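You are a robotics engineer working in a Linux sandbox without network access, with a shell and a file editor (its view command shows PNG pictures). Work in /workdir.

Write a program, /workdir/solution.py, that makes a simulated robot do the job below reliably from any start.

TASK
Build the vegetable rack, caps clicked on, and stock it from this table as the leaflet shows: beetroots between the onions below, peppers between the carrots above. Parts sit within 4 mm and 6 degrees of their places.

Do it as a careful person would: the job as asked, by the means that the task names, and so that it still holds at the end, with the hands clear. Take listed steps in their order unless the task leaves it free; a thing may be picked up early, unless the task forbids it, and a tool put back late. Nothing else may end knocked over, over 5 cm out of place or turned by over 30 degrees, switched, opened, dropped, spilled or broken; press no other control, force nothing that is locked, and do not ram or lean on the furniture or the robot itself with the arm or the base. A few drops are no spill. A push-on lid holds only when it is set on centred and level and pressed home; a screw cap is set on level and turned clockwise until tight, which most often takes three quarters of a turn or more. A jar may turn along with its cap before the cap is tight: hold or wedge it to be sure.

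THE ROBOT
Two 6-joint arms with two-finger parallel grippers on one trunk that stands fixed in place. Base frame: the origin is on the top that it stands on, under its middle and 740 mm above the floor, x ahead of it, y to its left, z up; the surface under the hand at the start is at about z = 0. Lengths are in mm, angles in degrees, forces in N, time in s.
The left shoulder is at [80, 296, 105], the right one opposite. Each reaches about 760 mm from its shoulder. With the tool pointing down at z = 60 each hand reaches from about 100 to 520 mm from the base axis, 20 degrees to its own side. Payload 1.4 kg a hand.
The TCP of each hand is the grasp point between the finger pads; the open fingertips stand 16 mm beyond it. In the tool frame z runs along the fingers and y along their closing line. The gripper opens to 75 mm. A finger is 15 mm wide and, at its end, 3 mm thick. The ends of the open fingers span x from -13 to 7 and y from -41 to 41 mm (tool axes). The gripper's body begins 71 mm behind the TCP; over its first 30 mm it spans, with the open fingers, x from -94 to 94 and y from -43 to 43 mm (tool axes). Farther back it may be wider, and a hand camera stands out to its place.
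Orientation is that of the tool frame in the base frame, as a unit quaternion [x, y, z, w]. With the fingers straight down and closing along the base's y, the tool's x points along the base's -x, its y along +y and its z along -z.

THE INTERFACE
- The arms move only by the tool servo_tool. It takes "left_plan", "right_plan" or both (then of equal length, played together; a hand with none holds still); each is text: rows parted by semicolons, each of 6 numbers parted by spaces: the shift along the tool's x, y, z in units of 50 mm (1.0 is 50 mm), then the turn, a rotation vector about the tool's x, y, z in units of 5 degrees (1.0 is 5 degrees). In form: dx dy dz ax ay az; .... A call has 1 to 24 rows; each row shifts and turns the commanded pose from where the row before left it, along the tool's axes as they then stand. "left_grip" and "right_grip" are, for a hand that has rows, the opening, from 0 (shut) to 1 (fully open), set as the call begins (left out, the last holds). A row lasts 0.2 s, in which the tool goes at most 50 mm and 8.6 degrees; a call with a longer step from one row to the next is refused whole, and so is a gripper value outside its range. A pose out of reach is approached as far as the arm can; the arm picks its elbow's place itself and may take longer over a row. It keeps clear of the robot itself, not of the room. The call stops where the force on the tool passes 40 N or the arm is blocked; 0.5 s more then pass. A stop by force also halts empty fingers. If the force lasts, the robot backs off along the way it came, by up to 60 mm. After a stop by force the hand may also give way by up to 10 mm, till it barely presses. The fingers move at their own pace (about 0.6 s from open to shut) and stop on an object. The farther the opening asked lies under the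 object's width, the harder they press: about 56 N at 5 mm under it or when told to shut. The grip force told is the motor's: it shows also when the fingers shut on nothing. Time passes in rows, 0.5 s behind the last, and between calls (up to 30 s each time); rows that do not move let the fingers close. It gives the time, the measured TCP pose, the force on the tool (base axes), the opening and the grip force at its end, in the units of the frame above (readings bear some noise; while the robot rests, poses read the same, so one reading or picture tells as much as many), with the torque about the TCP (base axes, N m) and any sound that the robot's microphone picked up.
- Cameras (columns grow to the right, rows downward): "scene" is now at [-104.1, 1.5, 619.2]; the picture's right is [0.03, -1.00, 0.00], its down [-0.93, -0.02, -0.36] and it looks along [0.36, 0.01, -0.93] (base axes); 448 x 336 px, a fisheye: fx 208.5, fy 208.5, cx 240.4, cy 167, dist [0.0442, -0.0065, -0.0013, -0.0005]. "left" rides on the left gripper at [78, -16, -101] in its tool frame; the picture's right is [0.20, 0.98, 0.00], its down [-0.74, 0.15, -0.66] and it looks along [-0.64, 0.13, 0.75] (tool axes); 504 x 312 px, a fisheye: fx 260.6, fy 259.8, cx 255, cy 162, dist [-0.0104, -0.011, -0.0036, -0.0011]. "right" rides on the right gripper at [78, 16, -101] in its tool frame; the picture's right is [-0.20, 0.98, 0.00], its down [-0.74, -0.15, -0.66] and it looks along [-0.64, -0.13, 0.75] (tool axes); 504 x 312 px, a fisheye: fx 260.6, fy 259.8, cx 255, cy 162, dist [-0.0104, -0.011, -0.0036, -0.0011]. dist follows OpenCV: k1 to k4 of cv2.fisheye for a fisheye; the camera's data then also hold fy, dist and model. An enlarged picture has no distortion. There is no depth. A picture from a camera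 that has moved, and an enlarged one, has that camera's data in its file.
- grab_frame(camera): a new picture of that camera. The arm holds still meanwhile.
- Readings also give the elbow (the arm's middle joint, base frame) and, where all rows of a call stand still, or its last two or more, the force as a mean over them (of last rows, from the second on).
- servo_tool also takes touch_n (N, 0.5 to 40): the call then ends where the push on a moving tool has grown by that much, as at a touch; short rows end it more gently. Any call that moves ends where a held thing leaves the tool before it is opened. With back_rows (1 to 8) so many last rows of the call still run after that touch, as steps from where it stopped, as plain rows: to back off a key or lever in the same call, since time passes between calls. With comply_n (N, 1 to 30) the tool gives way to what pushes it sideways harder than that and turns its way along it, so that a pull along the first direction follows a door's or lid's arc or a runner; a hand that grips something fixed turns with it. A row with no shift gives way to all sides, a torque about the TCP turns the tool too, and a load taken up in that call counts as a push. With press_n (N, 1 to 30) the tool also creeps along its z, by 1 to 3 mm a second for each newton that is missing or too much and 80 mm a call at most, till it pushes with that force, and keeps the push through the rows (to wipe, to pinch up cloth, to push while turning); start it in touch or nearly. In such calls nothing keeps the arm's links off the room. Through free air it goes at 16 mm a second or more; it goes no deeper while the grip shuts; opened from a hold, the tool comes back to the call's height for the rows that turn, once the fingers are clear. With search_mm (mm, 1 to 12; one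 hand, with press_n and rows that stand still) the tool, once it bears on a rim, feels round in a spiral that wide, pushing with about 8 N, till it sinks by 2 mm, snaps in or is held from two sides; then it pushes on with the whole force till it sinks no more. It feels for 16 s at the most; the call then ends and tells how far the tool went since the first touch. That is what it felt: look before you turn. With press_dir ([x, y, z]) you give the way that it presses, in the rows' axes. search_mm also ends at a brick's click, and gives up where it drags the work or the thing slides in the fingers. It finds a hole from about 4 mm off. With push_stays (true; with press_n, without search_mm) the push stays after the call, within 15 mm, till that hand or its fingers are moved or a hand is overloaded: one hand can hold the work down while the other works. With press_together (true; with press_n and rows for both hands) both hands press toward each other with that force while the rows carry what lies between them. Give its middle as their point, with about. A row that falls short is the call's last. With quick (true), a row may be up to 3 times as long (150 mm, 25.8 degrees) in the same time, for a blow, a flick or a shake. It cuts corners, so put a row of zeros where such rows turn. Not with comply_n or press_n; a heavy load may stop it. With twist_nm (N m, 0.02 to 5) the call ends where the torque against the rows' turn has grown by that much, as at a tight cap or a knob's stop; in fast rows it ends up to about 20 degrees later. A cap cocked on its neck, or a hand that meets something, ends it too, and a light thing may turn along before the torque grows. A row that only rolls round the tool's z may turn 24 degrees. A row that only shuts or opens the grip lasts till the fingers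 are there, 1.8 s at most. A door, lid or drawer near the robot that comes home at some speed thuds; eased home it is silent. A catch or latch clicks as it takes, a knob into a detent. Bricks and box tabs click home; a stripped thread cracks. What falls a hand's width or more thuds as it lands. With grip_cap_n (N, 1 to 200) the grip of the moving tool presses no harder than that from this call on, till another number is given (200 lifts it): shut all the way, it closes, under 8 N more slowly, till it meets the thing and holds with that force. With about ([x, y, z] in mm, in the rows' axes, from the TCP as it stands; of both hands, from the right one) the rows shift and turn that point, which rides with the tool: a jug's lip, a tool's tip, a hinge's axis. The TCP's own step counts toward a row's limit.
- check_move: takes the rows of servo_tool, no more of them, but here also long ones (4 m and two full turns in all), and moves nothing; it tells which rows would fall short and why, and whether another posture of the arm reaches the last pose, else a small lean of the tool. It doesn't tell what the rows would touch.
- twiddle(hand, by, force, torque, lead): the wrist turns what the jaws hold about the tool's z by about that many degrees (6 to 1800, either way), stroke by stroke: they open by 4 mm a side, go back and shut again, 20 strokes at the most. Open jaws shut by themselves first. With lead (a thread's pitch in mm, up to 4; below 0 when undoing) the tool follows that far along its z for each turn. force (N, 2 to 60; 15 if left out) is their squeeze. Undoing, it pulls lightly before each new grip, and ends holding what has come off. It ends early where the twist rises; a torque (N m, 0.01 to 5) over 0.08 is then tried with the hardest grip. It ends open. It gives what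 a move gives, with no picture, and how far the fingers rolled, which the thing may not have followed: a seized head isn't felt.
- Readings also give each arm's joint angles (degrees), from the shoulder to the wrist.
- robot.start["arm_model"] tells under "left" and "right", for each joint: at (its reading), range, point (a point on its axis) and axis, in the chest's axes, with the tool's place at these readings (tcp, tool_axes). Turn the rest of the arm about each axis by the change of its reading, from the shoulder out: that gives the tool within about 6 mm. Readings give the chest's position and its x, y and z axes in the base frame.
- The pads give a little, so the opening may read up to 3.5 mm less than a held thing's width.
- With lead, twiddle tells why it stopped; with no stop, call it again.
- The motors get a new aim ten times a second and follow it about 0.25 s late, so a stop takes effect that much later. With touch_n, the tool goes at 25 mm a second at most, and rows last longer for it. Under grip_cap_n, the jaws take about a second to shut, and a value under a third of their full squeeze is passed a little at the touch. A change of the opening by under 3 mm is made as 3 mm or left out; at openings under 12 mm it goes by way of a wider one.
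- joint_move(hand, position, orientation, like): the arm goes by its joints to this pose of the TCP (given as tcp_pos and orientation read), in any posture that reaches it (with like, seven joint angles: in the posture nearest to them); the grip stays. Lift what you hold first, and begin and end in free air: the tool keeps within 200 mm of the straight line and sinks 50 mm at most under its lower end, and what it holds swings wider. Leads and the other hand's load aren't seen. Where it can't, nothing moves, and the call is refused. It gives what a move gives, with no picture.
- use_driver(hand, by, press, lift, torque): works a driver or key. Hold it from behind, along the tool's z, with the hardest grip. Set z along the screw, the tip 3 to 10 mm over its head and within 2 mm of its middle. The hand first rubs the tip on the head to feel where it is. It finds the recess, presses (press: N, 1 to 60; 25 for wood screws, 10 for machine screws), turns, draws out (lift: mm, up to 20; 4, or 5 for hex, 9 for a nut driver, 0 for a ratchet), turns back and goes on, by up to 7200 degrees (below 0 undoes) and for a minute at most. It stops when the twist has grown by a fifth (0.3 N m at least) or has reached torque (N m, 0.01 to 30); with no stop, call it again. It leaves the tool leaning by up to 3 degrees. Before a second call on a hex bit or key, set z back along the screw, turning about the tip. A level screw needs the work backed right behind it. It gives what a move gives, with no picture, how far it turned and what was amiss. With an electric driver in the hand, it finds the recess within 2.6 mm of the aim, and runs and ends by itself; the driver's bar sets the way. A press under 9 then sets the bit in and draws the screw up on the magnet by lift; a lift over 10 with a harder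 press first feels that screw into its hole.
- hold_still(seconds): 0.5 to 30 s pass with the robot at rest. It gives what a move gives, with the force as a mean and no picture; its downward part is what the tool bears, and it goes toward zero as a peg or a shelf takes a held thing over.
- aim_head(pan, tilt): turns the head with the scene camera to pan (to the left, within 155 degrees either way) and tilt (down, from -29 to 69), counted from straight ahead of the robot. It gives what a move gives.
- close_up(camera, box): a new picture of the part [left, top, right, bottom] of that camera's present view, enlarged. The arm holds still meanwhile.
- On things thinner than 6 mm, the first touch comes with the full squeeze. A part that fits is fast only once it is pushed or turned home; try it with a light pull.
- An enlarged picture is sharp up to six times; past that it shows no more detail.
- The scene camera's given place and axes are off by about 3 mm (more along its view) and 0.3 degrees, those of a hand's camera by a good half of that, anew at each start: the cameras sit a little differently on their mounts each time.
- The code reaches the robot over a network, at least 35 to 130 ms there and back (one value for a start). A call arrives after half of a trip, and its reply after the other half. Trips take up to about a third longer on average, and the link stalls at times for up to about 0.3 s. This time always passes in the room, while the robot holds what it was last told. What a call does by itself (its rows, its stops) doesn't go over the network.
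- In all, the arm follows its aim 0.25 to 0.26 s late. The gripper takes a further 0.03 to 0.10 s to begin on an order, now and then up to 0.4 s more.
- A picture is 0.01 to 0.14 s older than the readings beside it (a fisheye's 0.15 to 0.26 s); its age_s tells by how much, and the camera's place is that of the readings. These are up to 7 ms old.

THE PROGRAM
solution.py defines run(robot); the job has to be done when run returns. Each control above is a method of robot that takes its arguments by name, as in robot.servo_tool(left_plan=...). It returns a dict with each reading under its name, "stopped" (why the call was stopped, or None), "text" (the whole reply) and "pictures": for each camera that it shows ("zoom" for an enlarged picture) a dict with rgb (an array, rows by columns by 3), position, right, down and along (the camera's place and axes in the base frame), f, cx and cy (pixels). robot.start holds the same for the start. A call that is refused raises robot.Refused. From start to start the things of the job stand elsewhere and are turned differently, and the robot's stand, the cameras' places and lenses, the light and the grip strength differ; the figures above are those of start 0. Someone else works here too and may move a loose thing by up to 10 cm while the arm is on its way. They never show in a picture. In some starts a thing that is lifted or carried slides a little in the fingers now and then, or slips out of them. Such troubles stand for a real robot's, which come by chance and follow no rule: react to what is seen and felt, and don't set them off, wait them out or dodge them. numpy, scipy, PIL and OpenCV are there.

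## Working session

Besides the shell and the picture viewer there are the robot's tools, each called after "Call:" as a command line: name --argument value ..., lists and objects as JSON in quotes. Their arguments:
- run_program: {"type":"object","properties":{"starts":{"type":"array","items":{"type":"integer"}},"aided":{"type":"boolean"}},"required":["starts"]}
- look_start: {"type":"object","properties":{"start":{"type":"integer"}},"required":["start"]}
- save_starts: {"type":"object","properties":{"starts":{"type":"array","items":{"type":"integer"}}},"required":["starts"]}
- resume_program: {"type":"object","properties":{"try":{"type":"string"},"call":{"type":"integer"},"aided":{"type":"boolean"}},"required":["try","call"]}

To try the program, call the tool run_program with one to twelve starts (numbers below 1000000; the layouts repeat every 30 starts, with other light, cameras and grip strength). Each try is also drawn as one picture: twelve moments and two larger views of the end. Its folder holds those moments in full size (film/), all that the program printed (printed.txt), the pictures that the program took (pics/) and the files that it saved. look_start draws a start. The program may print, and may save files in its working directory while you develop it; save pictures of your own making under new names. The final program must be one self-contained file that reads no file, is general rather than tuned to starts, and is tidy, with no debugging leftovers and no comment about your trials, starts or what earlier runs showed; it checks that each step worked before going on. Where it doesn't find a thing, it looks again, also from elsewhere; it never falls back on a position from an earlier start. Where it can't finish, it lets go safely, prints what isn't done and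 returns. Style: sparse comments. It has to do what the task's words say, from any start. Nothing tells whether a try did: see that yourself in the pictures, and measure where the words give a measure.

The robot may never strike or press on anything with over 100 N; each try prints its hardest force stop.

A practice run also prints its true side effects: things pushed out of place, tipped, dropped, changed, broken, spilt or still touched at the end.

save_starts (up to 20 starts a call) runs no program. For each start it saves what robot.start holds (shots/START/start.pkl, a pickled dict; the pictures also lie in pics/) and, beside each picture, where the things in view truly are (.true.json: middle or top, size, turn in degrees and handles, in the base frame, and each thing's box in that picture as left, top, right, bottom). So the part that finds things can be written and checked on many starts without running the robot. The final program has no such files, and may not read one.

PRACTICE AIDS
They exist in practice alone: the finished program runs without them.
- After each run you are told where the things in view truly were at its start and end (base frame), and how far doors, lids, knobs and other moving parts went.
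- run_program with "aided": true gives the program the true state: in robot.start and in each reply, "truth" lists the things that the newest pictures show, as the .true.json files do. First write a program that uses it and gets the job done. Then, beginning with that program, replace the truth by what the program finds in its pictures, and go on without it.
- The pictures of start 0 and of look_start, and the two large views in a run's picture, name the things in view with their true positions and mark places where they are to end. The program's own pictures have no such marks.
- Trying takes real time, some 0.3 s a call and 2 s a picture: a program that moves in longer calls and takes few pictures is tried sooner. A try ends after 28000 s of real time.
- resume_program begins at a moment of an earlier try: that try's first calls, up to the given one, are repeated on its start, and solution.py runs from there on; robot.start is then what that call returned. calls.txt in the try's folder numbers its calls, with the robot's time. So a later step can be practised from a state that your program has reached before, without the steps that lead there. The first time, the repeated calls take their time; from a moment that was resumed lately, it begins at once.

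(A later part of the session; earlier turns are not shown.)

```bash
cd /workdir; cat src/p4_plan.py
```

```text
# ---------------------------------------------------------------- planning

WEIGHTS = {"onion": 0.7, "beetroot": 0.6, "pepper": 0.6, "carrot": 0.6, "cap": 0.0, "post": 0.3, "yellow": 1.5}


def solid(pose, half=(0, 0, 0), radius=0.0):
    """A box with rounded edges; it may be as thin as a rod or a ball."""
    return pose, half, radius


def rod(a, b, radius):
    axis = np.subtract(b, a)
    pose = shift(*np.add(a, b) / 2) @ turn("z", np.degrees(np.arctan2(axis[1], axis[0])))
    return solid(pose @ turn("y", np.degrees(np.arctan2(norm(axis[:2]), axis[2]))), (0, 0, norm(axis) / 2), radius)


def basket_solids(lug_foot):
    a, b, _ = basket_wall(31, 1)
    solids = [solid(shift(z=1.5), (a - 4, b - 4, 1.5))]
    for side in range(4):
        along, out = (b, a) if side % 2 else (a, b)
        solids.append(solid(turn("z", 90 * side) @ shift(0, out, 31) @ turn("x", -5.65), (along - 4, 0, 29), 2.2))
    for x, y in LUGS:
        solids.append(solid(shift(x, y, (lug_foot + RIM) / 2), (8, 8, (RIM - lug_foot) / 2 - 4), 4))
        solids.append(solid(shift(np.sign(x) * (a - 3), np.sign(y) * (b - 3), 31), (0, 0, 26), 5))
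    return solids


SOLIDS = {
    "green": basket_solids(0),
    "yellow": basket_solids(RING_FOOT),
    "holder": [solid(shift(z=18), (117, 22, 18)), solid(shift(z=3), (120, 32, 3))],
    "tray": [solid(shift(z=2), (150, 126, 2))] + [solid(turn("z", 90 * side) @ shift(0, out, 8), (along, 3, 4), 4)
                                                 for side, (along, out) in enumerate(((152, 130), (130, 152)) * 2)],
    "post": [rod((0, 0, 7), (0, 0, SHOULDER - 5), 7.5), rod((0, 0, SHOULDER), (0, 0, POST_LENGTH - 4), 4.8)],
    "cap": [solid(shift(z=9), (5, 5, 3), 6)],
    "onion": [solid(shift(), radius=26), rod((0, 0, 0), (0, 0, 27), 6)],
    "beetroot": [solid(shift(), radius=24)],
    "pepper": [rod((0, 0, -12), (0, 0, 6), 26), rod((0, 0, 0), (0, 0, 35), 6)],
    "carrot": [rod((0, 0, -10), (0, 0, 60), 15), rod((0, 0, -65), (0, 0, -10), 9)],
}
LOADS = {
    "yellow": np.vstack([balls(9, span(100, 25), span(66, 22), [9]), balls(13, LUGS[::2, 0], LUGS[:2, 1], [53]),
                         np.insert(rounded_loop(110, 75, 14, 55)[::2], 3, 9, axis=1)]),
    "post": bead_line((0, 0, 7), (0, 0, POST_LENGTH - 6), 8, 14),
    "cap": balls(12, [0], [0], [10]),
    "onion": balls(26, [0], [0], [0]),
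    "beetroot": balls(24, [0], [0], [0]),
    "pepper": balls(26, [0], [0], (-12, 10)),
    "carrot": np.c_[np.zeros((7, 2)), np.linspace(-65, 60, 7), np.linspace(8, 16, 7)],
}


class Thing:
    """A thing of the job, or a slot for one. If it has a base, it rides on that."""

    def __init__(self, kind, local=None, base=None, score=1.0):
        self.kind, self.local, self.base, self.score = kind, local, base, score
        self.tries = self.mends = 0

    @property
    def pose(self):
        return self.local if self.base is None else self.base.pose @ self.local

    @pose.setter
    def pose(self, pose):
        self.local = pose if self.base is None else inv(self.base.pose) @ pose

    @property
    def place(self):
        return self.pose[:3, 3]

    @property
    def points(self):
        return apply(self.pose, SHAPES[self.kind].points)

    def rest_on(self, base):
        pose, self.base = self.pose, base
        self.pose = pose

    def solids(self):
        return [(self.pose @ pose, half, radius) for pose, half, radius in SOLIDS[self.kind]]


class Space:
    """What an arm has to keep clear of, and from where the head watches."""

    def __init__(self, solids, eye=None):
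        self.eye = eye
        poses, halves, radii = zip(*solids)
        back = inv(np.array(poses)).astype(np.float32)
        self.axes, self.origins = back[:, :3, :3].transpose(2, 1, 0).reshape(3, -1), back[:, :3, 3].T
        self.halves, self.radii = np.array(halves, np.float32).T, np.array(radii, np.float32)

    def gaps(self, centres, radii):
        """Least gap from each set of balls to each solid."""
        result = []
        for part in np.array_split(centres.astype(np.float32), len(centres) // 40 + 1):
            local = (part.reshape(-1, 3) @ self.axes).reshape(part.shape + (len(self.radii),))
            beyond = np.abs(local + self.origins) - self.halves
            gap = np.sqrt((np.maximum(beyond, 0) ** 2).sum(2)) + np.minimum(beyond.max(2), 0)
            result.append((gap - np.float32(radii)[:, None]).min(1) - self.radii)
        return np.vstack(result)

    def sight_gap(self, eyes, points):
        share = np.linspace(0.02, 1, 50)[:, None]
        lines = points[..., None, :] + share * (eyes - points)[..., None, :]
        return self.gaps(lines.reshape(-1, len(share), 3), np.zeros(len(share))).min(1)


def sweep(arm, angles, opening, load=None):
    """Centres and radii of the balls of an arm and its load, and the gap between its own parts."""
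    groups = arm.body(angles, opening)
    if load is not None:
        groups.append((apply(arm.pose_at(angles), load[:, :3]), load[:, 3]))
    near, near_radii = (np.concatenate(part, axis) for part, axis in zip(zip(*groups[:3]), (1, 0)))
    far, far_radii = (np.concatenate(part, axis) for part, axis in zip(zip(groups[7], *groups[10:]), (1, 0)))
    own = norm(far[:, :, None] - near[:, None], axis=-1) - far_radii[:, None] - near_radii
    centres, radii = (np.concatenate(part, axis) for part, axis in zip(zip(*groups), (1, 0)))
    foot = norm(centres[:, len(near_radii):] - arm.foot[:3, 3] - (0, 0, 70), axis=-1) - radii[len(near_radii):] - 75
    return centres, radii, np.minimum(own.min((1, 2)), foot.min(1))


def load_of(kind, grip):
    return np.c_[apply(grip, LOADS[kind][:, :3]), LOADS[kind][:, 3]]


def clearance(arm, space, angles, opening, load=None):
    centres, radii, own = sweep(arm, angles, opening, load)
    return np.minimum(space.gaps(centres, radii).min(1), own + 10)


def strain(arm, space, poses, opening, costs, weight=1.0, ample=14.0):
    """Adds to costs what speaks against each tool pose: joints near their ends and narrow gaps."""
    costs = np.array(costs, float)
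    live = np.flatnonzero(np.isfinite(costs))
    angles = arm.angles_for(poses[live])
    leeway = arm.leeway(angles)
    wrist = chain(arm.side, np.nan_to_num(angles))[2]
    good = (leeway > 2.5) & (norm(wrist[:, :2, 3], axis=1) > 70) & (angles[:, 2] > 25)
    costs[live[~good]] = np.inf
    live, angles = live[good], angles[good]
    if len(live):
        centres, radii, own = sweep(arm, angles, opening)
        gaps = np.c_[space.gaps(centres, radii), own + 10]
        awkward = 2 * ramp(leeway[good], 10, 2) ** 2 + 0.3 * ((angles[:, 4] - 90) / 45) ** 2
        awkward += 2 * ramp(distance(poses[live], arm.foot), 480, 750) ** 2
        narrow = 4 * (np.maximum(1 - gaps / ample, 0) ** 4).sum(1)
        costs[live] += np.where(gaps.min(1) < 0.3, np.inf, weight * (awkward + narrow))
    return costs


def screening(arm, eye, tools, opening, points):
    """For each tool pose, the share of its points that the arm hides from the eye."""
    centres, radii, _ = sweep(arm, arm.angles_for(tools), opening)
    rays = unit(points - eye)
    along = np.minimum((centres - eye) @ np.swapaxes(rays, 1, 2), norm(points - eye, axis=-1)[:, None])
    gaps = norm((centres - eye)[:, :, None] - along[..., None] * rays[:, None], axis=-1) - radii[:, None]
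    return ramp(gaps.min(1), 9, 0).mean(1)


def route(arm, space, goal, opening, load, rng):
    """Joint waypoints from where the arm is to goal, or None."""
    start = arm.angles
    ends = np.array([start, goal])
    end_gaps = clearance(arm, space, ends, opening, load)
    end_centres = sweep(arm, ends, opening, load)[0]

    def clear(angles, margin):
        centres = sweep(arm, angles, opening, load)[0]
        away = norm(centres[:, None] - end_centres, axis=-1).max(-1)
        needed = np.minimum(margin, (end_gaps - 1.5 + 0.12 * away).min(1))
        wrist = chain(arm.side, angles)[2]
        outward = wrist[:, 0, 3] * np.cos(np.radians(angles[:, 0])) - arm.side * wrist[:, 1, 3] * np.sin(
            np.radians(angles[:, 0]))
        return (clearance(arm, space, angles, opening, load) >= needed) & (outward > 45)

    def length(a, b):
        return norm((a - b) * (7, 7, 6, 4, 3, 2), axis=-1)

    for margin, count, scatter in ((30, 200, 1.0), (18, 400, 1.3), (9, 700, 1.8)):
        share = np.clip(rng.uniform(-0.4, 1.4, (count, 1)), 0, 1)
        noise = rng.normal(size=(count, 6)) * (10, 16, 18, 8, 6, 10) * scatter * rng.uniform(0.2, 1, (count, 1))
        noise[:, 3] -= noise[:, 1] + noise[:, 2] + np.abs(noise[:, 3])
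        lifts = arm.pose_at(ends)[:, None] + shift(z=np.array([25, 50, 90, 140])) - np.eye(4)
        nodes = np.vstack([arm.angles_for(lifts).reshape(-1, 6), start + share * (goal - start) + noise, PARK])
        nodes[:, 3] = np.minimum(nodes[:, 3], HIGH[3] - 6)
        nodes = nodes[arm.leeway(nodes) > 3]
        nodes = np.vstack([ends, nodes[clear(nodes, margin)]])
        lengths = length(nodes[:, None], nodes)
        weights, checked = lengths + lengths ** 2 / 3000 + 60, set()
        for _ in range(250):
            before = dijkstra(weights, indices=1, return_predecessors=True)[1]
            path = [0]
            while path[-1] > -1 and path[-1] != 1:
                path.append(before[path[-1]])
            if path[-1] != 1:
                break
            for a, b in zip(path, path[1:]):
                if (a, b) not in checked:
                    between = np.linspace(nodes[a], nodes[b], int(lengths[a, b] / 12) + 3)[1:-1]
                    fine = clear(between, margin)
                    if not fine.all():
                        weights[a, b] = weights[b, a] = 0
                        close = length(nodes, between[~fine][0]) < 40
                        weights[close] *= 1.15
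                        break
                    checked.add((a, b))
            else:
                return nodes[path[1:]]
    return None


class Handling:
    """How a kind of thing is held: tool poses in its own frame with their costs, openings and squeeze.

    The loaded hand comes and goes straight up and down, by lift where it takes the thing and by drop at its place.
    """

    def __init__(self, grips, costs, width, wide, loose, squeeze, lift, drop, turns=np.arange(0, 360, 10)):
        self.grips, self.costs, self.turns = grips, costs, turn("z", turns)
        self.width, self.wide, self.loose, self.squeeze = width, wide, loose, squeeze
        self.lift, self.drop = lift, drop


def round_handling(width, height, leans):
    pitch, lean = grid(np.arange(40, 141, 10), leans).T
    grips = shift(z=height) @ facing(0, pitch, lean) @ shift(1, 0, -6)
    costs = ((pitch - 85) / 35) ** 2 + (lean / 22) ** 2
    return Handling(grips, costs, width, width + 17, width + 9, 22, 45, 45)


def post_handling():
    pitch = np.r_[np.arange(15, 86, 5), np.arange(95, 166, 10)]
    height = np.maximum(POST_LENGTH - 48 / np.sin(np.radians(pitch)), 105)
    costs = ((pitch - 70) / 40) ** 2
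    return Handling(shift(z=height) @ facing(0, pitch) @ shift(2, 0, -2), costs, 15, 42, 30, 200, 45, 64)


def cap_handling():
    pitch = np.arange(40, 141, 5)
    tip = 16 * np.sin(np.radians(pitch)) + np.where(pitch < 90, 7, -6) * np.cos(np.radians(pitch))
    back = (tip + 2.5 - 11) / np.sin(np.radians(pitch))
    grips = shift(z=11) @ facing(0, pitch) @ shift(z=-back)
    return Handling(grips, ((pitch - 90) / 28) ** 2, 22, 42, 32, 200, 40, 26)


def carrot_handling():
    pitch, bearing, along, lean = grid(np.arange(45, 136, 7.5), (0, 180), (-40, -20, 0, 20, 40), (-17, 0, 17)).T
    grips = turn("y", -86) @ shift(along, 0, 1 + along / 20) @ turn("x", lean) @ facing(bearing, pitch) @ shift(1, 0, -10)
    return Handling(grips, ((pitch - 85) / 35) ** 2 + ((along - 15) / 50) ** 2, 27, 46, 34, 22, 45, 45, (0,))


def nudge_handling():
    """The straight edges of both fingers against a carrot's side, their tips just off the floor."""
    pitch, side = grid(np.arange(50, 91, 5), (-1, 1)).T
    depth = 16 - (9 + 13.5 * np.cos(np.radians(pitch))) / np.sin(np.radians(pitch))
    grips = turn("y", -86) @ shift(x=12) @ facing(-93.6 * side, pitch) @ shift(-20.5, 0, -depth)
    return Handling(grips, ((pitch - 85) / 35) ** 2, 68, 68, 68, 0, 60, 60, (0,))


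def basket_handling():
    pitch, flip, along, side = grid(np.arange(40, 141, 5), (0, 180), (-25, -12, 0, 12, 25), (0, 90, 180, 270)).T
    short = side % 180 > 0
    wall = turn("z", side) @ shift(0, np.where(short, *basket_wall(50, 0.7)[:2]), 50) @ turn("x", -5.65)
    grips = wall @ shift(x=along) @ facing(flip, pitch)
    return Handling(grips, ((pitch - 90) / 35) ** 2 + (along / 18) ** 2 + short, 3, 34, 22, 200, 40, 42, (0,))


HANDLING = {
    "onion": round_handling(51, 0, (-30, -15, 0, 15, 30)),
    "beetroot": round_handling(46, 0, (-30, -15, 0, 15, 30)),
    "pepper": round_handling(52, 4, (0,)),
    "carrot": carrot_handling(),
    "nudge": nudge_handling(),
    "cap": cap_handling(),
    "post": post_handling(),
    "yellow": basket_handling(),
}
# Points of the fitted parts that the head should see as they go home.
WATCHED = {"post": grid([0], [0], (-14, 0, 40, 80)), "cap": grid([0], [0], (-12, 2)), "yellow": np.c_[LUGS, [RIM] * 4]}


def fits_between(kind, opening):
    width = HANDLING[kind].width
    return abs(opening - width) < 0.2 * width + 3


class Visit:
    """The hand at a thing: the thing's pose, the tool's pose on it, and where the empty hand waits."""

    def __init__(self, pose, tool, hover, cost):
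        self.pose, self.tool, self.hover, self.cost = pose, tool, hover, cost


def visits(arm, space, kind, poses, grips, opening, rise, costs, watched=None):
    """For each grip the best visit to a thing that is at one of the poses; costs go by grip and pose."""
    handling = HANDLING[kind]
    costs = np.repeat(np.broadcast_to(costs, (len(grips), len(poses))), len(handling.turns))
    poses = (poses[:, None] @ handling.turns).reshape(-1, 4, 4)
    tools = (poses @ grips[:, None]).reshape(-1, 4, 4)
    costs = np.where(arm.leeway(arm.angles_for(shift(z=rise) @ tools)) > 2.5, costs, np.inf)
    costs = strain(arm, space, tools, opening, costs)
    live = np.flatnonzero(np.isfinite(costs))
    if watched is not None and len(live):
        points = apply(shift(z=rise) @ poses[live % len(poses)], watched)
        costs[live] += 2.5 * screening(arm, space.eye, shift(z=rise) @ tools[live], opening, points)
    table = costs.reshape(len(grips), -1)
    table[table > np.sort(table)[:, :6].max(1, keepdims=True)] = np.inf
    for share in (0, 0.5, 1):
        costs = strain(arm, space, shift(z=share * rise) @ tools, handling.width, costs, weight=0.25)
    ways = [tools @ shift(z=-65), shift(z=65) @ tools, shift(z=40) @ tools @ shift(z=-35)]
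    options = np.array([costs + extra for extra in (0, 0.3, 0.15)])
    for k, way in enumerate(ways):
        for share in (0.3, 0.6, 1):
            options[k] = strain(arm, space, tools + share * (way - tools), opening, options[k], weight=0.2)
    best = options.min(0).reshape(len(grips), -1).argmin(1)
    result = []
    for k, index in enumerate(best):
        n = k * len(poses) + index
        way = options[:, n].argmin()
        result.append(Visit(poses[index], tools[n], ways[way][n], options[way, n]))
    return result


def picks(arm, space, thing):
    handling = HANDLING[thing.kind]
    return visits(arm, space, thing.kind, thing.pose[None], handling.grips, handling.wide, handling.lift,
                  handling.costs[:, None])


def places(arm, space, kind, goals, grips, costs):
    handling = HANDLING[kind]
    return visits(arm, space, kind, goals, grips, handling.loose, handling.drop, costs, WATCHED.get(kind))
```

```bash
cd /workdir; cat src/p5_table.py
```

```text
# ------------------------------------------------------------------- table

HEAD = {"pan": -6, "tilt": 56}
TABLE_AREA = ((0, 700), (-900, 660))
TRAY_FLOOR, SEAT = 4.0, 12.0
FLAT = np.diag([4, 4, 0.15, 0.03, 0.03, 2.0]) ** 2
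BALLS = ("onion", "beetroot")
VEGETABLES = (*BALLS, "carrot", "pepper")

# The leaflet, step by step: what goes where in which basket.
LEAFLET = [
    ("onion", "green", [shift(x, y, FLOOR + 25) for x, y in grid((-73, 73), (-34, 34))]),
    ("beetroot", "green", [shift(0, y, FLOOR + 23) for y in (-34, 34)]),
    ("post", "green", [shift(x, y, SEAT) for x, y in LUGS]),
    ("yellow", "green", [shift(z=SEAT + SHOULDER - RING_FOOT)]),
    ("cap", "yellow", [shift(x, y, RIM) for x, y in LUGS]),
    ("carrot", "yellow", [shift(0, y, FLOOR + 13.5) @ turn("y", 90) for y in (-50, 50)]),
    ("pepper", "yellow", [shift(x, 0, FLOOR + 38) for x in (-44, 44)]),
]
COUNTS = {kind: len(poses) for kind, _, poses in LEAFLET}
SEATED = {"post": (0.7, 0.7, 12, 0.5, 0.5, 0.01), "yellow": (2, 2, 2, 0.7, 0.7, 1), "cap": (1.5, 1.5, 3, 2, 2, 0.01)}


def freedom(thing):
    """The covariance of how a resting thing may lie off its known pose."""
    if thing.base is not None and thing.kind in SEATED:
        return np.diag(SEATED[thing.kind]) ** 2
    if thing.kind in ("green", "yellow", "holder"):
        return FLAT
    if thing.kind == "post" and tilt(thing.pose) < 45:
        return np.diag([3, 3, 2.5, 0.3, 0.3, 0.01]) ** 2
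    return np.diag([5, 5, 0.4, 0.3, 0.3, 4 if abs(thing.pose[2, 2]) < 0.7 else 0.01]) ** 2


def misfit(thing, slot):
    """How far a thing is from a slot, as a share of what is allowed."""
    local = inv(slot.pose) @ thing.pose
    lean = abs(np.degrees(np.arcsin(local[1, 2]))) if thing.kind == "carrot" else tilt(local)
    off = norm(local[:3, 3] * (1, 1, 0.5 if thing.kind in SEATED else 1))
    return max(off / 4, 0 if thing.kind in BALLS else lean / 6)


class Table:
    """What is known to be on the table, and the head's camera that watches it."""

    def __init__(self, robot, arms):
        self.robot, self.arms = robot, arms
        self.correction, self.doubt = None, np.diag([0.25, 0.25, 0.25, 0.02, 0.02, 0.02]) ** 2
        self.green, self.yellow, self.holder = Thing("green"), Thing("yellow"), Thing("holder")
        self.tray = self.overview = None
        self.parts, self.room = [self.yellow], []
        baskets = {"green": self.green, "yellow": self.yellow}
        self.slots = [Thing(kind, pose, baskets[basket]) for kind, basket, poses in LEAFLET for pose in poses]

    @property
    def things(self):
        held = [arm.held for arm in self.arms]
        return [thing for thing in (self.green, self.holder, *self.parts) if thing not in held]

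    @property
    def stacked(self):
        return self.yellow.base is not None

    def loose(self, kind):
        return [thing for thing in self.things if thing.kind == kind and thing.base is None]

    def missing(self, kind):
        return COUNTS[kind] - sum(thing.kind == kind for thing in self.parts)

    def open_slots(self, kind=None):
        filled = [thing.base for thing in self.parts]
        return [slot for slot in self.slots if slot not in filled and kind in (None, slot.kind)]

    def forget(self, thing):
        thing.rest_on(None)
        if thing in self.parts[1:]:
            self.parts.remove(thing)

    def space(self, arm, *ignored):
        solids = [part for thing in self.things if thing not in ignored for part in thing.solids()]
        other = self.arms[arm is self.arms[0]]
        for centres, radii in other.body(PARK, 0)[:8]:
            solids.append(rod(centres[0], centres[-1], radii.max() + 25))
        return Space(self.room + solids + [solid(other.foot, (35, 100, 20), 5), rod(
            other.foot[:3, 3], other.foot[:3, 3] + (0, 0, 160), 60)], self.overview.eye)

    def floor_at(self, place):
        """The height of what lies under a place."""
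        floors = [0.0]
        for thing, half, floor in ((self.green, (110, 75), FLOOR), (self.yellow, (110, 75), FLOOR),
                                   (self.tray, (150, 125), TRAY_FLOOR)):
            if thing is not None and thing.place[2] < place[2]:
                floors += [thing.place[2] + floor] * bool((abs(apply(inv(thing.pose), [place])[0, :2]) < half).all())
        return max(floors)

    def lay(self, thing):
        """Takes a thing that was let go to lie at rest."""
        rest, (x, y, _) = RESTS[thing.kind][0][0], thing.pose[:3, 2]
        spin = turn("z", np.degrees(np.arctan2(y, x)) * (tilt(rest) > 45))
        thing.pose = shift(*thing.place[:2], self.floor_at(thing.place + (0, 0, 10))) @ spin @ rest

    def astray(self):
        """The vegetables that are too far off their places and worth another try."""
        return [thing for thing in self.things if thing.kind in VEGETABLES and thing.base
                and misfit(thing, thing.base) > (0.75, 0.85, 1.0, 1.2, np.inf)[thing.base.mends]]

    def free_spots(self, thing):
        """Slots on the bare table or tray where a thing could wait."""
        if thing.kind not in RESTS:
            return []
        space = Space(self.room[1:-1] + [part for other in self.things if other is not thing for part in other.solids()])
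        spots, load = [], LOADS[thing.kind]
        headings = (0, 90, 180, 270) if tilt(RESTS[thing.kind][0][0]) > 45 else (0,)
        for x, y, angle in grid(np.arange(160, 540, 60), np.arange(-750, self.holder.place[1], 60), headings):
            floor = self.floor_at((x, y, 10))
            spot = Thing(thing.kind, shift(x, y, floor) @ turn("z", angle) @ RESTS[thing.kind][0][0])
            if abs(floor - FLOOR) > 0.5 and space.gaps(apply(spot.pose, load[:, :3])[None], load[:, 3]).min() > 30:
                spots.append(spot)
        return spots

    @contextlib.contextmanager
    def imagined(self, kind):
        """For a while, the table as it will be when the turn of a kind of things comes."""
        before = [(thing, thing.base, thing.local) for thing in self.parts]
        for slot in self.open_slots():
            if slot.kind == kind:
                break
            for thing in self.loose(slot.kind)[:1]:
                thing.base, thing.local = slot, np.eye(4)
        yield
        for thing, base, local in before:
            thing.base, thing.local = base, local

    # Pictures

    def look(self, points=None, margin=8):
        """A picture from the head, enlarged round points if there are any."""
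        if points is None:
            picture = self.robot.grab_frame(camera="scene")["pictures"]["scene"]
        else:
            picture = self.robot.close_up(camera="scene", box=self.overview.box(points, margin))["pictures"]["zoom"]
        pose = camera_pose(picture)
        shot = Shot(picture, pose if self.correction is None else self.correction @ pose, self.doubt)
        shot = shot.without([hull for arm in self.arms for hull in arm.hulls(3)])
        if points is None:
            self.overview = shot
        return shot

    def view_of(self, shot, thing):
        """The picture without what stands in front of a thing."""
        points = thing.points
        far, low = np.percentile(norm((points - shot.eye)[:, :2], axis=1), 90), points[:, 2].min()
        parts = [apply(arm.pose @ arm.grip, SHAPES[arm.held.kind].points) for arm in self.arms
                 if arm.held not in (None, thing)]
        for other in self.things:
            if other is thing:
                continue
            hulls = [other.points]
            if other.kind in LUG_HULLS:
                hulls = apply(other.pose, LUG_HULLS[other.kind])
                eye, middle = apply(inv(other.pose), [shot.eye, points.mean(0)])
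                parts += [apply(other.pose, hull) for normal, offset, hull in SCREENS
                          if low < other.place[2] + RIM - 5
                          and ((eye @ normal > offset) != (middle @ normal > offset) or middle[2] < 0)]
            alike = SHAPES[other.kind].colour == SHAPES[thing.kind].colour
            parts += [hull for hull in hulls
                      if alike or hull[:, 2].max() > low + 4 and norm((hull.mean(0) - shot.eye)[:2]) < far]
        return shot.tinted(self.green.points).without(parts)

    def track(self, shot, thing, cover=None):
        """Moves a thing to where the picture shows it: True if it does, None if the place is hidden."""
        shot, shape = self.view_of(shot, thing), SHAPES[thing.kind]
        pose, _, matched = shot.locate(shape, thing.pose, freedom(thing) if cover is None else cover)
        if matched > 0.45:
            thing.pose = pose
            return True
        return False if shot.seen_share(shape, thing.pose) > 0.4 else None

    def watch(self, thing):
        return self.track(self.look(thing.points), thing)

    # The survey

    def find_part(self, kind, size, cover, floors=(0,)):
        """Pose and covariance of a basket or the holder, wherever it stands."""
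        shape, frames, overview = SHAPES[kind], [], self.overview
        if kind == "holder":
            overview = overview.without([apply(self.yellow.pose, 1.04 * SHAPES["yellow"].points)])
        for floor in floors:
            plan = overview.plan(shape.colour, floor + 0.55 * shape.points[:, 2].max(), TABLE_AREA, 4)
            frames += [(*frame_of(patch), floor) for patch in patches(*plan, 3)]
        frames.sort(key=lambda frame: abs(frame[1] - size[0]) + 2 * abs(frame[2] - size[1]))
        x, y, angle = grid(span(72, 3), span(27, 3), span(12, 2)).T
        steps, best = shift(x, y) @ turn("z", angle), (None, None, 0)
        for frame, _, _, floor in frames[:3]:
            start = levelled(frame, floor)
            start, _ = overview.search(shape, start, start @ steps, (4, 9))
            shot = self.look(apply(start, shape.points), 14)
            start, _ = shot.search(shape, start, start @ steps, (3, 7))
            best = max(best, shot.fit(shape, start, cover), key=lambda fit: fit[2])
            if best[2] > 0.7:
                break
        if best[2] < 0.45:
            raise Setback(f"the {kind} part is not to be seen")
        return best[:2]

    def level_camera(self):
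        """Corrects the head camera's pose so that the baskets lie flat on the table."""
        loose = np.diag([8, 8, 8, 1, 1, 3.0]) ** 2
        found = [self.find_part(kind, (290, 190), loose) for kind in ("green", "yellow")]
        camera = self.overview.pose
        info, pull = np.diag(np.repeat([4.0, 0.3], 3) ** -2), np.zeros(6)
        for pose, cover in found:
            rates = slopes(lambda step: stepped(camera, step) @ inv(camera) @ pose, np.zeros(6))[2:5]
            weight = inv(cover[2:5, 2:5] + np.diag([0.2, 0.08, 0.08]) ** 2)
            info += rates.T @ weight @ rates
            pull += rates.T @ weight @ step_between(pose, levelled(pose, 0))[2:5]
        self.correction = stepped(camera, np.linalg.solve(info, pull)) @ inv(camera)
        self.overview.pose = self.correction @ camera
        self.green.pose, self.yellow.pose = (levelled(self.correction @ pose, 0) for pose, _ in found)
        self.holder.pose = self.find_part("holder", (250, 75), FLAT)[0]

    def find_baskets(self):
        def move(basket, pose):
            flip = abs(step_between(basket.pose, pose)[5]) > 90
            basket.pose = pose @ turn("z", 180 * flip)

        if self.watch(self.green) is False:
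            move(self.green, self.find_part("green", (290, 190), FLAT)[0])
        if self.yellow in self.things and not self.watch(self.yellow):
            slot = next(slot for slot in self.slots if slot.kind == "yellow")
            pose = self.find_part("yellow", (290, 190), FLAT, (0, slot.place[2]))[0]
            self.yellow.rest_on(slot if distance(pose, slot.pose) < 6 else None)
            if self.stacked:
                self.yellow.local = np.eye(4)
            move(self.yellow, pose)

    def find_tray(self):
        frames = [frame_of(patch) for patch in patches(*self.overview.plan("wood", 8, ((0, 560), (-950, 300)), 4), 9)]
        frames = [frame for frame in frames if abs(frame[1] - 320) < 70 and abs(frame[2] - 272) < 60]
        if frames:
            self.tray = Thing("tray", levelled(frames[0][0], 0))

    def find_room(self):
        """The walls, the leaflet that leans at the back, and what stands beyond the holder."""
        warmth, points = self.overview.plan("warmth", 0, ((400, 900), (-750, 500)), 5)
        x, y = points[..., 0], points[..., 1]
        limit = 0.4 * np.percentile(warmth[(abs(x - 640) < 40) & (y > -100)], 30) + 0.6 * np.median(warmth[x > 800])
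        ends = np.where((cv2.medianBlur(warmth.astype(np.float32), 3) < limit) & (x < 780), x, 0).max(0)
        wall = np.percentile(ends[y[0] > -100], 75)
        covered = np.convolve(ends < wall - 90, np.ones(30) / 30, "valid") > 0.95
        edge = np.flatnonzero(covered)[-1] + 29 if covered.any() else 29
        foot = np.percentile(ends[max(edge - 60, 0):edge - 2], 70)
        side = min(thing.place[1] for thing in self.things) - 80
        self.room = [
            solid(shift(z=-50), (2000, 2000, 50)), rod((0, 0, 0), (-170, 0, 600), 55),
            solid(shift(wall + 100), (105, 2000, 2000)), solid(shift(y=side - 100), (2000, 100, 2000)),
            solid(shift(foot, y[0, edge] - 215) @ turn("y", 30) @ shift(20, 0, 150), (20, 225, 150)),
            solid(shift(400, self.holder.place[1] + 245, 40), (280, 200, 40))]
        if self.tray is not None:
            self.room += self.tray.solids()[::-1]

    @property
    def area(self):
        return (0, 600), (TABLE_AREA[1][0], self.holder.place[1] + 120)

    def spot(self, shot, area):
        """The loose things that a picture shows, wherever they rest."""
        caps = [thing.points for thing in self.things if thing.kind == "cap" and thing.base]
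        shot, found = shot.tinted(self.green.points).without(caps), []
        levels = [(shot.without([self.yellow.points] * self.stacked), 2, area)]
        if self.stacked:
            levels.append((shot, self.yellow.place[2] + FLOOR, np.add.outer(self.yellow.place[:2], (-140, 140))))
        for (view, floor, region), kind in itertools.product(levels, RESTS):
            for pose, score in detect(view, kind, floor, region):
                if kind in BALLS and purple_kind(view, pose) != kind:
                    continue
                ray, below = pose[:3, 3] - shot.eye, self.floor_at(pose[:3, 3] + (0, 0, 5))
                if abs(below - floor) < 10 and ray[2] < -0.45 * norm(ray):
                    found.append(Thing(kind, shift(*ray * (below - floor) / ray[2]) @ pose, score=score))
        return found

    def notice(self, shot, centre):
        """Corrects the loose things near centre where a picture from a hand clearly shows them elsewhere."""
        for seen in self.spot(shot, np.add.outer(centre[:2], (-140, 140))):
            for thing in self.loose(seen.kind):
                if 7 < distance(thing.pose, seen.pose) < 35 and seen.score > thing.score - 0.1:
                    thing.pose, thing.score = seen.pose, seen.score

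    def admit(self, found):
        """Takes in the likeliest of the things found, as many as the job has."""
        for thing in sorted(found, key=lambda thing: -thing.score):
            apart = all(distance(thing.pose, other.pose) > (18 if "cap" in (thing.kind, other.kind) else 28)
                        for other in self.parts[1:])
            if apart and thing.score > 0.5 and self.missing(thing.kind):
                self.parts.append(thing)
                for slot in sorted(self.open_slots(thing.kind), key=lambda slot: misfit(thing, slot))[:1]:
                    if misfit(thing, slot) < (11 if thing.kind in VEGETABLES and slot.tries else 1):
                        thing.rest_on(slot)

    def find_loose(self):
        overview = self.overview.tinted(self.green.points)
        marks = [patch.mean(0) for colour in ("purple", "pepper", "orange", "red")
                 for patch in patches(*overview.plan(colour, 15, self.area, 2.5))]
        marks, found = np.array(marks).reshape(-1, 3), []
        while len(marks):
            pixels = self.overview.pixels(marks)
            near = (np.abs(pixels[:, None] - pixels) < 42).all(-1)
            group = near[near.sum(1).argmax()]
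            found += self.spot(self.look(marks[group], 24), self.area)
            marks = marks[~group]
        return found

    def find_posts(self):
        """The posts that stand in the holder or in the sockets."""
        found = []
        for poses in ([self.holder.pose @ shift(x, 0, HOLDER_FLOOR) for x in HOLDER_PLACES],
                      [slot.pose for slot in self.open_slots("post") if slot.tries]):
            posts = [Thing("post", pose) for pose in poses]
            if posts:
                shot = self.look(np.vstack([post.points for post in posts]))
                for post in posts:
                    steps = grid(span(3, 1), span(3, 1), *[[0]] * 4)
                    post.score = shot.search(SHAPES["post"], post.pose, stepped(post.pose, steps))[1] + 0.15
                found += posts
        return found

    def hidden(self, thing):
        """Whether the head is unable to see the place of a thing."""
        return bool(self.view_of(self.overview, thing).seen_share(SHAPES[thing.kind], thing.pose) < 0.6)

    def survey(self):
        """Finds everything anew that the head can see; the arms have to be out of the way."""
        self.look()
        if self.correction is None:
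            self.level_camera()
        self.find_baskets()
        if self.open_slots("post") and self.watch(self.holder) is False:
            self.holder.pose = self.find_part("holder", (250, 75), FLAT)[0]
        unseen = []
        for thing in self.things[2:]:
            if thing is self.yellow:
                continue
            if thing.base is None:
                unseen += [thing] * self.hidden(thing)
                self.forget(thing)
            elif thing.kind != "cap" and (thing.base.base is self.yellow or not self.stacked):
                if self.watch(thing) is False or misfit(thing, thing.base) > (1.5 if thing.kind == "post" else 11):
                    self.forget(thing)
        if not self.room:
            self.find_tray()
        self.admit(self.find_loose() + (self.find_posts() if self.missing("post") else []))
        self.admit(unseen)
        if not self.room:
            self.find_room()
```

```bash
cd /workdir; cat src/p6_job.py
```

```text
# --------------------------------------------------------------------- job

# Parts that are fitted: how far above its seat each engages, and the depths that it is lowered by.
FITS = {
    "post": (RIM - SEAT, (8, 16, 28, 42)),
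    "yellow": (POST_LENGTH - SHOULDER, (10, 20, 32)),
    "cap": (POST_LENGTH - SHOULDER - RIM + RING_FOOT, (9,)),
}
LATE = ("cap", "carrot", "pepper")
SHORTFALLS = (0, 12, 20, 28, 38)  # A carrot may be laid this far short of its place and pushed the rest.
EASY, SETBACKS, STEPS = 9.0, 20, 150


class Transfer:
    """A way for an arm to carry a thing to a slot."""

    def __init__(self, thing, slot, arm=None, pick=None, place=None):
        self.thing, self.slot, self.arm, self.pick, self.place = thing, slot, arm, pick, place
        self.cost, self.grip = np.inf if place is None else place.cost, None


def cheapest(options):
    return min(options, key=lambda option: option.cost)


class Job:
    def __init__(self, robot):
        self.robot = robot
        self.arms = [Arm(robot, "left"), Arm(robot, "right")]
        self.table = Table(robot, self.arms)
        self.rng = np.random.default_rng(0)
        self.plan = None
        self.hunted = self.cleared = False
        self.unchecked, self.flips = None, (0, 180)

    # Getting about

    def unfold(self):
        for arm in self.arms:
            tool = shift(*arm.pose[:3, 3] + (0, 0, 140)) @ facing(0, 50)
            arm.slide(tool, 30)
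            arm.anchor()
            arm.swing(PARK)
        self.robot.aim_head(**HEAD)

    def travel(self, arm, angles, opening=None):
        self.park(self.arms[arm is self.arms[0]])
        width = max(arm.opening, opening or 0)
        load = load_of(arm.held.kind, arm.grip) if arm.held else None
        waypoints = route(arm, self.table.space(arm), angles, width, load, self.rng)
        if waypoints is None:
            raise Setback("no free way")
        for waypoint in waypoints:
            arm.refuge = arm.angles
            arm.swing(waypoint, 32 if arm.held else 45, opening=opening)
        arm.refuge = None

    def park(self, arm):
        if np.abs(arm.angles - PARK).max() > 6:
            self.travel(arm, PARK)

    def recover(self):
        """Backs out of whatever the hands were at, and surveys the table."""
        for arm in self.arms:
            if arm.held and not fits_between(arm.held.kind, arm.opening):
                self.table.forget(arm.held)
                arm.held = None
            if not arm.held and arm.reply[arm.name + "_grasp_force"] > 5:
                arm.fingers(arm.opening + 12)
            refuge, arm.refuge = arm.refuge, None
            if refuge is not None:
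                arm.swing(refuge, 14)
            if arm.adrift:
                arm.anchor()
        for arm in self.arms:
            self.park(arm)
        self.table.survey()
        self.hunted, self.unchecked = False, None

    # Looking with the hands

    def sight(self, arm, basket):
        """Looks at a basket from the head and from the hand, to learn where the arm truly is."""
        watched = self.table.watch(basket)
        shot, shape, matched = self.table.view_of(arm.look(), basket), SHAPES[basket.kind], 0
        if shot.seen_share(shape, basket.pose) > 0.2 and watched is not False:
            cover = carried(shot.doubt, shot.pose, basket.pose)
            shot.doubt = np.zeros((6, 6))
            start, _, _ = shot.locate(shape, basket.pose, cover)
            pose, cover, matched = shot.fit(shape, start, np.diag([30, 30, 30, 9, 9, 9.0]) ** 2, reaches=(3, 2, 2))
        if matched > 0.5:
            camera = basket.pose @ inv(pose) @ shot.pose
            arm.learn(arm.raw, camera, carried(cover + np.diag([0.3, 0.3, 0.1, 0.03, 0.03, 0.1]) ** 2, pose, camera))
        elif watched is False:
            raise Setback(f"the {basket.kind} basket is not where it was")

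    def viewpoints(self, arm, target, count):
        """Joint angles from which the hand's camera looks toward a point, with room to spare."""
        bearing, pitch, lean, reach, down = self.rng.uniform(
            (-60, 25, -25, 190, -12), (60, 100, 25, 300, 12), (count, 5)).T
        radial = target - arm.foot[:3, 3]
        cameras = facing(np.degrees(np.arctan2(radial[1], radial[0])) + bearing, pitch, lean) @ arm.mount
        cameras[:, :3, 3] = target - reach[:, None] * (cameras @ turn("x", down))[:, :3, 2]
        angles = arm.angles_for(cameras @ inv(arm.mount))
        angles = angles[(arm.leeway(angles) > 8) & (angles[:, 2] > 30) & (np.abs(angles[:, 4] - 90) < 45)]
        if len(angles):
            margin = 60 if not arm.views else 35 if len(arm.views) < 3 else 20
            angles = angles[clearance(arm, self.table.space(arm), angles, WIDEST) > margin]
        return angles

    def calibrate(self, arm):
        baskets = [self.table.yellow, self.table.green]
        while len(arm.views) < 6 and arm.outings < 12:
            arm.outings += 1
            options = []
            for basket in baskets:
                for angles in self.viewpoints(arm, basket.place + (0, 0, 30), 400)[:40]:
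                    rates, noise = arm.camera_slopes(arm.raw_for(angles))
                    gain = np.linalg.slogdet(noise + np.diag([1, 1, 1, 0.2, 0.2, 0.2]) ** 2
                                             + rates @ arm.error_cover @ rates.T)[1]
                    way = norm(angles - arm.angles)
                    options.append((gain - way / 150 - 3 * (way < 20), angles, basket))
            if options:
                _, angles, basket = max(options, key=lambda option: option[0])
                self.travel(arm, angles)
                self.sight(arm, basket)

    @property
    def ready_arms(self):
        return [arm for arm in self.arms if len(arm.views) >= 3]

    def hunt(self):
        """Looks for missing things with the hands' cameras, first where the head can't see."""
        table, self.hunted = self.table, True
        points = grid(np.arange(100, 600, 40), np.arange(-800, table.holder.place[1] + 100, 40), [16])
        space = table.space(self.arms[0])
        points = points[space.gaps(points[:, None], [0]).min(1) > 0]
        worth = np.array([1 + 20 * table.hidden(Thing("cap", shift(*point[:2]))) for point in points], float)
        for _ in range(10):
            if not any(map(table.missing, RESTS)):
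                return
            options = []
            for arm, target in itertools.product(self.ready_arms, self.rng.choice(points, 8, p=worth / worth.sum())):
                for angles in self.viewpoints(arm, target, 100)[:3]:
                    arm.lens.pose = arm.camera_at(arm.raw_for(angles), arm.errors)
                    seen = arm.lens.shows(arm.lens.pixels(points), 25) & (norm(points - arm.lens.eye, axis=1) < 400)
                    seen[seen] = space.sight_gap(arm.lens.eye, points[seen]) > 0
                    options.append((worth[seen].sum(), arm, angles, seen))
            if options:
                _, arm, angles, seen = max(options, key=lambda option: option[0])
                self.travel(arm, angles, WIDEST)
                table.admit(table.spot(arm.look(), table.area))
                worth[seen] *= 0.1

    # Choosing

    def goals(self, slot, space):
        """The poses that a thing may be given at a slot, and what speaks against each."""
        if slot.kind == "yellow":
            return slot.pose @ turn("z", np.array([0, 180])), 0
        poses, costs, load = slot.pose[None], 0, LOADS[slot.kind]
        if slot.kind == "carrot" and slot.base:
            placed = [thing for thing in self.table.things if thing.kind == "carrot" and thing.base]
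            flip, short = grid([180 * (thing.local[2, 2] < 0) for thing in placed[:1]] or self.flips, SHORTFALLS).T
            inward = shift(y=-np.sign(slot.local[1, 3]) * short)
            poses, costs = slot.pose @ inward @ turn("x", flip) @ turn("y", -4), 5 * (short > 0) + short / 20
        if slot.kind in VEGETABLES:
            costs = np.where(space.gaps(apply(poses, load[:, :3]), load[:, 3]).min(1) > -6, costs, np.inf)
        return poses, costs

    def transfers(self, thing, slots, start=None):
        """For each slot, the best way to carry a thing there from where it is or from start."""
        options = [[Transfer(thing, slot)] for slot in slots]
        for arm in self.ready_arms:
            space = self.table.space(arm, thing)
            starts = picks(arm, space, start or thing)
            costs = np.array([[pick.cost] for pick in starts])
            for slot, ways in zip(slots, options):
                goals, extras = self.goals(slot, space)
                ends = places(arm, space, thing.kind, goals, HANDLING[thing.kind].grips, costs + extras)
                ways += [Transfer(thing, slot, arm, pick, place) for pick, place in zip(starts, ends)]
        return [cheapest(ways) for ways in options]

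    def pairings(self, slots):
        """The best way to share out the loose things among slots, as one transfer for each."""
        ways = [self.transfers(thing, slots) for thing in self.table.loose(slots[0].kind)]
        costs = np.reshape([min(way.cost, 25) for row in ways for way in row], (-1, len(slots)))
        return [ways[row][column] for row, column in zip(*linear_sum_assignment(costs))]

    def detour(self, thing, slot):
        """The best transfer of a thing to a free spot from which it can go on to the slot."""
        spots = self.table.free_spots(thing)
        ways = sorted(self.transfers(thing, [spots[k] for k in self.rng.permutation(len(spots))[:40]]),
                      key=lambda way: way.cost)
        with self.table.imagined(slot.kind):
            for way in ways:
                if np.isfinite(way.cost):
                    way.cost += self.transfers(thing, [slot], way.slot)[0].cost
        return cheapest(ways + [Transfer(thing, None)])

    def clearing(self):
        """A transfer that saves a thing from being walled in by the rack, or turns it round, if one is needed."""
        for kind in LATE:
            options = []
            with self.table.imagined(kind):
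                for flip in self.flips[:2 if kind == "carrot" else 1]:
                    either, self.flips = self.flips, (flip,)
                    ways, self.flips = self.pairings(self.table.open_slots(kind)), either
                    options.append((sum(min(way.cost, 25) for way in ways), flip, ways))
            _, flip, ways = min(options)
            if kind == "carrot":
                self.flips = (flip,)
            for direct in ways:
                way = self.detour(direct.thing, direct.slot) if direct.cost > EASY else direct
                if way.cost < direct.cost - 1:
                    return way
        self.cleared = True
        return None

    def choose(self, slots):
        """The next transfer. Where parts get in each other's way, the hardest of the slots goes first."""
        kind = slots[0].kind
        things = self.table.loose(kind)
        if not things:
            raise Setback(f"a {kind} is not to be found")
        ways = self.pairings(slots) if kind in LATE else [
            cheapest(ways) for ways in zip(*(self.transfers(thing, slots) for thing in things))]
        way = max(ways, key=lambda way: way.cost)
        if kind in LATE and (kind != "carrot" or way.cost > 2 * EASY):
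            way = cheapest(ways)
        if way.cost > 2 * EASY:
            way = cheapest([way] + [self.detour(thing, way.slot) for thing in things[:2]])
        if not np.isfinite(way.cost):
            raise Setback(f"no way to move a {kind}")
        return way

    # Taking

    def recheck(self, arm, thing):
        """Finds a thing again with the hand that hovers over it."""
        shot = arm.look(thing.points if thing.kind == "cap" else None, 80)
        self.table.notice(shot, thing.place)
        if not self.table.track(shot, thing) and not self.table.watch(thing):
            self.table.forget(thing)
            raise Setback(f"the {thing.kind} is not where it was")

    def take(self, plan):
        arm, thing, pick, handling = plan.arm, plan.thing, plan.pick, HANDLING[plan.thing.kind]
        grip, planned = inv(pick.tool) @ pick.pose, thing.pose
        self.travel(arm, arm.angles_for(pick.hover), handling.wide)
        self.recheck(arm, thing)
        if norm(step_between(planned, thing.pose)) > 12:
            return
        pose = thing.pose @ inv(planned) @ pick.pose
        tool = pose @ inv(grip)
        arm.refuge = arm.angles
        arm.slide(stepped(tool, 0.35 * step_between(pick.tool, pick.hover)))
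        arm.slide(tool, 8)
        arm.settle(tool, within=1.5)
        arm.fingers(0, grip_cap_n=handling.squeeze)
        if not fits_between(thing.kind, arm.opening):
            raise Setback(f"the fingers missed the {thing.kind}")
        thing.rest_on(None)
        arm.held, arm.grip, self.plan = thing, inv(arm.pose) @ pose, plan
        arm.grip[1, 3] = grip[1, 3]
        plan.grip, tool = arm.grip, arm.pose
        raised = shift(z=handling.lift) @ tool
        arm.refuge = arm.angles_for(raised)
        arm.slide(raised, 12)
        if (raised - arm.pose)[2, 3] > 7 + 2 * WEIGHTS[thing.kind]:
            arm.slide(tool, 8)
            self.let_go(arm, pick)
            raise Setback(f"something came along with the {thing.kind}")

    # Placing

    def gauge(self, arm, basket):
        """Finds where the held thing is, from the hand and the head; returns the doubt in that."""
        thing, tool, shot = arm.held, arm.pose, arm.look()
        thing.pose = tool @ self.plan.grip
        cover = carried(spread(tool, (3.5, 0.7, 3.5, 1, 2.5, 1)), tool, thing.pose)
        cover = inv(inv(cover) + np.diag([0, 0, 1 / 2.5, 0, 0, 0]) ** 2)
        view, pose = self.table.view_of(shot, thing), thing.pose
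        view.doubt = np.diag([0.5, 0.5, 0.5, 0.08, 0.08, 0.08]) ** 2
        seen, left, matched = view.locate(SHAPES[thing.kind], pose, cover)
        if matched > 0.6:
            pose, cover = seen, left
        view, doubt = self.table.view_of(shot, basket), carried(shot.doubt, shot.pose, basket.pose)
        view.doubt = np.zeros((6, 6))
        seen, left, matched = view.locate(SHAPES[basket.kind], basket.pose, doubt)
        if matched > 0.5:
            pose, doubt = basket.pose @ inv(seen) @ pose, left
        thing.pose = pose
        cover = cover + carried(doubt, basket.pose, pose) + np.diag([0.4, 0.4, 0.4, 0.1, 0.1, 0.1]) ** 2
        self.table.track(self.table.look(np.vstack([thing.points, thing.points - (0, 0, 20)])), thing, cover)
        arm.grip = inv(arm.pose) @ thing.pose
        return cover

    def set_down(self, arm, basket, goal):
        self.gauge(arm, basket)
        if arm.held.kind in BALLS:
            goal = shift(*goal[:3, 3] - (arm.pose @ arm.grip)[:3, 3]) @ arm.pose @ arm.grip
        tool = goal @ inv(arm.grip)
        arm.slide(shift(z=9) @ tool, 10)
        arm.settle(shift(z=9) @ tool)
        arm.slide(shift(z=-1) @ tool, 4)

    def seat(self, arm, basket, local):
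        """Lowers the held part into or onto its seat, trying a little to each side if it meets the rim."""
        entry = FITS[arm.held.kind][0]
        for aside in (0, 0, 2.5, -2.5, 4.5, -4.5):
            for _ in range(4):
                cover = self.gauge(arm, basket)
                goal = shift(*aside * np.linalg.eigh(cover[:2, :2])[1][:, 1]) @ basket.pose @ local
                over = shift(z=entry + 5) @ goal
                miss = norm(step_between(over, arm.pose @ arm.grip) * (1, 1, 0.3, 0.7, 0.7, 1))
                arm.settle(over @ inv(arm.grip), arm.grip[:3, 3], 0.7)
                if miss < 2:
                    break
            if self.lower(arm, basket, goal):
                return goal
            arm.swing(arm.refuge, 8)
            self.sight(arm, basket)
        raise Setback(f"the {arm.held.kind} doesn't go home")

    def lower(self, arm, basket, goal):
        """Whether the held part goes down to its seat."""
        kind = arm.held.kind
        entry, depths = FITS[kind]
        for depth in depths:
            arm.slide(shift(z=entry - depth) @ goal @ inv(arm.grip), 3)
            reached = goal[2, 3] + entry - (arm.pose @ arm.grip)[2, 3]
            if reached < 0.55 * depth:
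                break
        if reached < min(0.55 * depths[-1], 10):
            return False
        if kind == "yellow":
            self.gauge(arm, basket)
            return apply(arm.pose @ arm.grip, np.c_[LUGS, np.zeros(4)])[:, 2].max() < goal[2, 3] + 15
        return True

    def press(self, arm, goal):
        """Bears down on the held cap until it clicks."""
        tool, arm.clicks = goal @ inv(arm.grip), 0
        for force in (5, 10, 15, 20, 25, 30):
            if not arm.clicks:
                arm.lean(tool, force, goal[:3, 3])
        arm.lean(tool, 0, goal[:3, 3])

    def let_go(self, arm, place):
        thing, handling = arm.held, HANDLING[arm.held.kind]
        thing.pose = arm.pose @ arm.grip
        away = stepped(arm.pose, step_between(place.tool, place.hover))
        arm.held, arm.refuge = None, arm.angles_for(away)
        arm.fingers(arm.opening + handling.loose - handling.width + 1.5)
        arm.slide(away, 12)
        arm.refuge = None

    def destination(self, back=False):
        """Where the held thing can go with the grip that it has: to its slot, another one, or back."""
        arm, thing, pick = self.plan.arm, self.plan.thing, self.plan.pick
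        space, grips = self.table.space(arm), (inv(pick.pose) @ pick.tool)[None]
        slots = self.table.open_slots(thing.kind) if self.plan.slot.base else [self.plan.slot]
        slots = [] if back else sorted(slots, key=lambda slot: slot is not self.plan.slot)
        for slot in slots + [Thing(thing.kind, pick.pose)]:
            goals, extras = self.goals(slot, space)
            place = places(arm, space, thing.kind, goals, grips, extras)[0]
            if np.isfinite(place.cost):
                return slot, place
        raise Setback(f"no place for the {thing.kind}")

    def deliver(self, slot, place):
        arm, thing, basket = self.plan.arm, self.plan.thing, slot.base
        local = inv(slot.pose) @ place.pose
        self.travel(arm, arm.angles_for(shift(z=HANDLING[thing.kind].drop) @ place.tool))
        if basket:
            self.sight(arm, basket)
        arm.refuge = arm.angles
        slot.tries += 1
        if thing.kind in FITS and basket:
            goal = self.seat(arm, basket, slot.local @ local)
            if thing.kind == "cap":
                self.press(arm, goal)
        else:
            self.set_down(arm, basket or self.table.green, slot.pose @ local)
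        self.let_go(arm, place)
        thing.rest_on(slot if basket else None)
        self.unchecked = thing.kind
        for other in self.table.things:
            if other.base and other.kind != thing.kind:
                other.base.mends = max(other.base.mends, 2)
        if thing.kind in FITS and basket:
            thing.local = np.eye(4)
            self.inspect(thing)
        elif thing.kind in RESTS:
            self.table.lay(thing)
            self.recheck(arm, thing)

    def inspect(self, part):
        cover = np.diag([1.5, 1.5, 1.5, 1, 1, 1]) ** 2
        if self.table.track(self.table.look(part.points), part, cover) is False or misfit(part, part.base) > 1.2:
            self.table.forget(part)
            raise Setback(f"the {part.kind} doesn't sit right")

    def mend(self, thing):
        """Brings a vegetable closer to its place, by a push or by setting it down anew."""
        thing.base.mends += 1
        if thing.kind == "carrot" and abs(thing.local[1, 3]) > 2.5 > abs(thing.local[2, 3]) / 1.5 and self.nudge(thing):
            return
        way = self.transfers(thing, [thing.base])[0]
        if way.cost < 2 * EASY:
            self.take(way)

    def nudge(self, carrot):
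        """Pushes a carrot sideways to its place; tells whether there was a way."""
        handling, slot = HANDLING["nudge"], carrot.base
        goal = slot.pose @ turn("x", 180 * (carrot.local[2, 2] < 0)) @ turn("y", -4)
        goal = goal @ turn("z", 180 * (goal[2, 0] > 0))
        way = unit(goal[:3, 3] - carrot.place)
        options = [Transfer(carrot, slot)]
        for arm in self.ready_arms:
            space = self.table.space(arm, carrot)
            costs = np.where((goal @ handling.grips)[:, :3, 0] @ way > 0.5, handling.costs, np.inf)[:, None]
            starts = visits(arm, space, "nudge", (shift(*-7 * way) @ carrot.pose)[None], handling.grips, 68, 60, costs)
            ends = places(arm, space, "nudge", goal[None], handling.grips, [[start.cost] for start in starts])
            options += [Transfer(carrot, slot, arm, *pair) for pair in zip(starts, ends)]
        plan = cheapest(options)
        if not np.isfinite(plan.cost):
            return False
        arm = plan.arm
        self.travel(arm, arm.angles_for(shift(z=60) @ plan.pick.tool), 68)
        self.sight(arm, slot.base)
        arm.refuge = arm.angles
        arm.settle(plan.pick.tool)
        arm.slide(plan.place.tool, 2)
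        arm.settle(plan.place.tool, within=1.5, tries=2)
        arm.slide(shift(*-8 * way + (0, 0, 4)) @ plan.place.tool, 4)
        arm.swing(arm.refuge, 12)
        arm.refuge, carrot.pose, self.unchecked = None, goal, "carrot"
        return True

    # The whole job

    def advance(self):
        """Takes the next step; tells whether the job is done."""
        table = self.table
        kind = next((slot.kind for slot in table.open_slots()), None)
        for arm in self.arms:
            self.calibrate(arm)
        if any(arm.held for arm in self.arms):
            self.deliver(*self.destination())
        elif self.unchecked not in (None, kind):
            self.recover()
        elif not self.hunted and any(map(table.missing, RESTS)):
            self.hunt()
        elif not self.unchecked and table.astray():
            self.mend(table.astray()[0])
        elif kind:
            self.take(kind == "post" and not self.cleared and self.clearing() or self.choose(table.open_slots(kind)))
        else:
            return True
        return False

    def work(self, unsure=True):
        setbacks = 0
        for _ in range(STEPS):
            try:
                if unsure:
                    self.recover()
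                unsure = False
                if self.advance():
                    return
            except (Setback, self.robot.Refused) as setback:
                print("Looking again:", setback)
                unsure, setbacks = True, setbacks + 1
                if setbacks == SETBACKS:
                    return


def run(robot):
    job = Job(robot)
    job.unfold()
    job.work()
```

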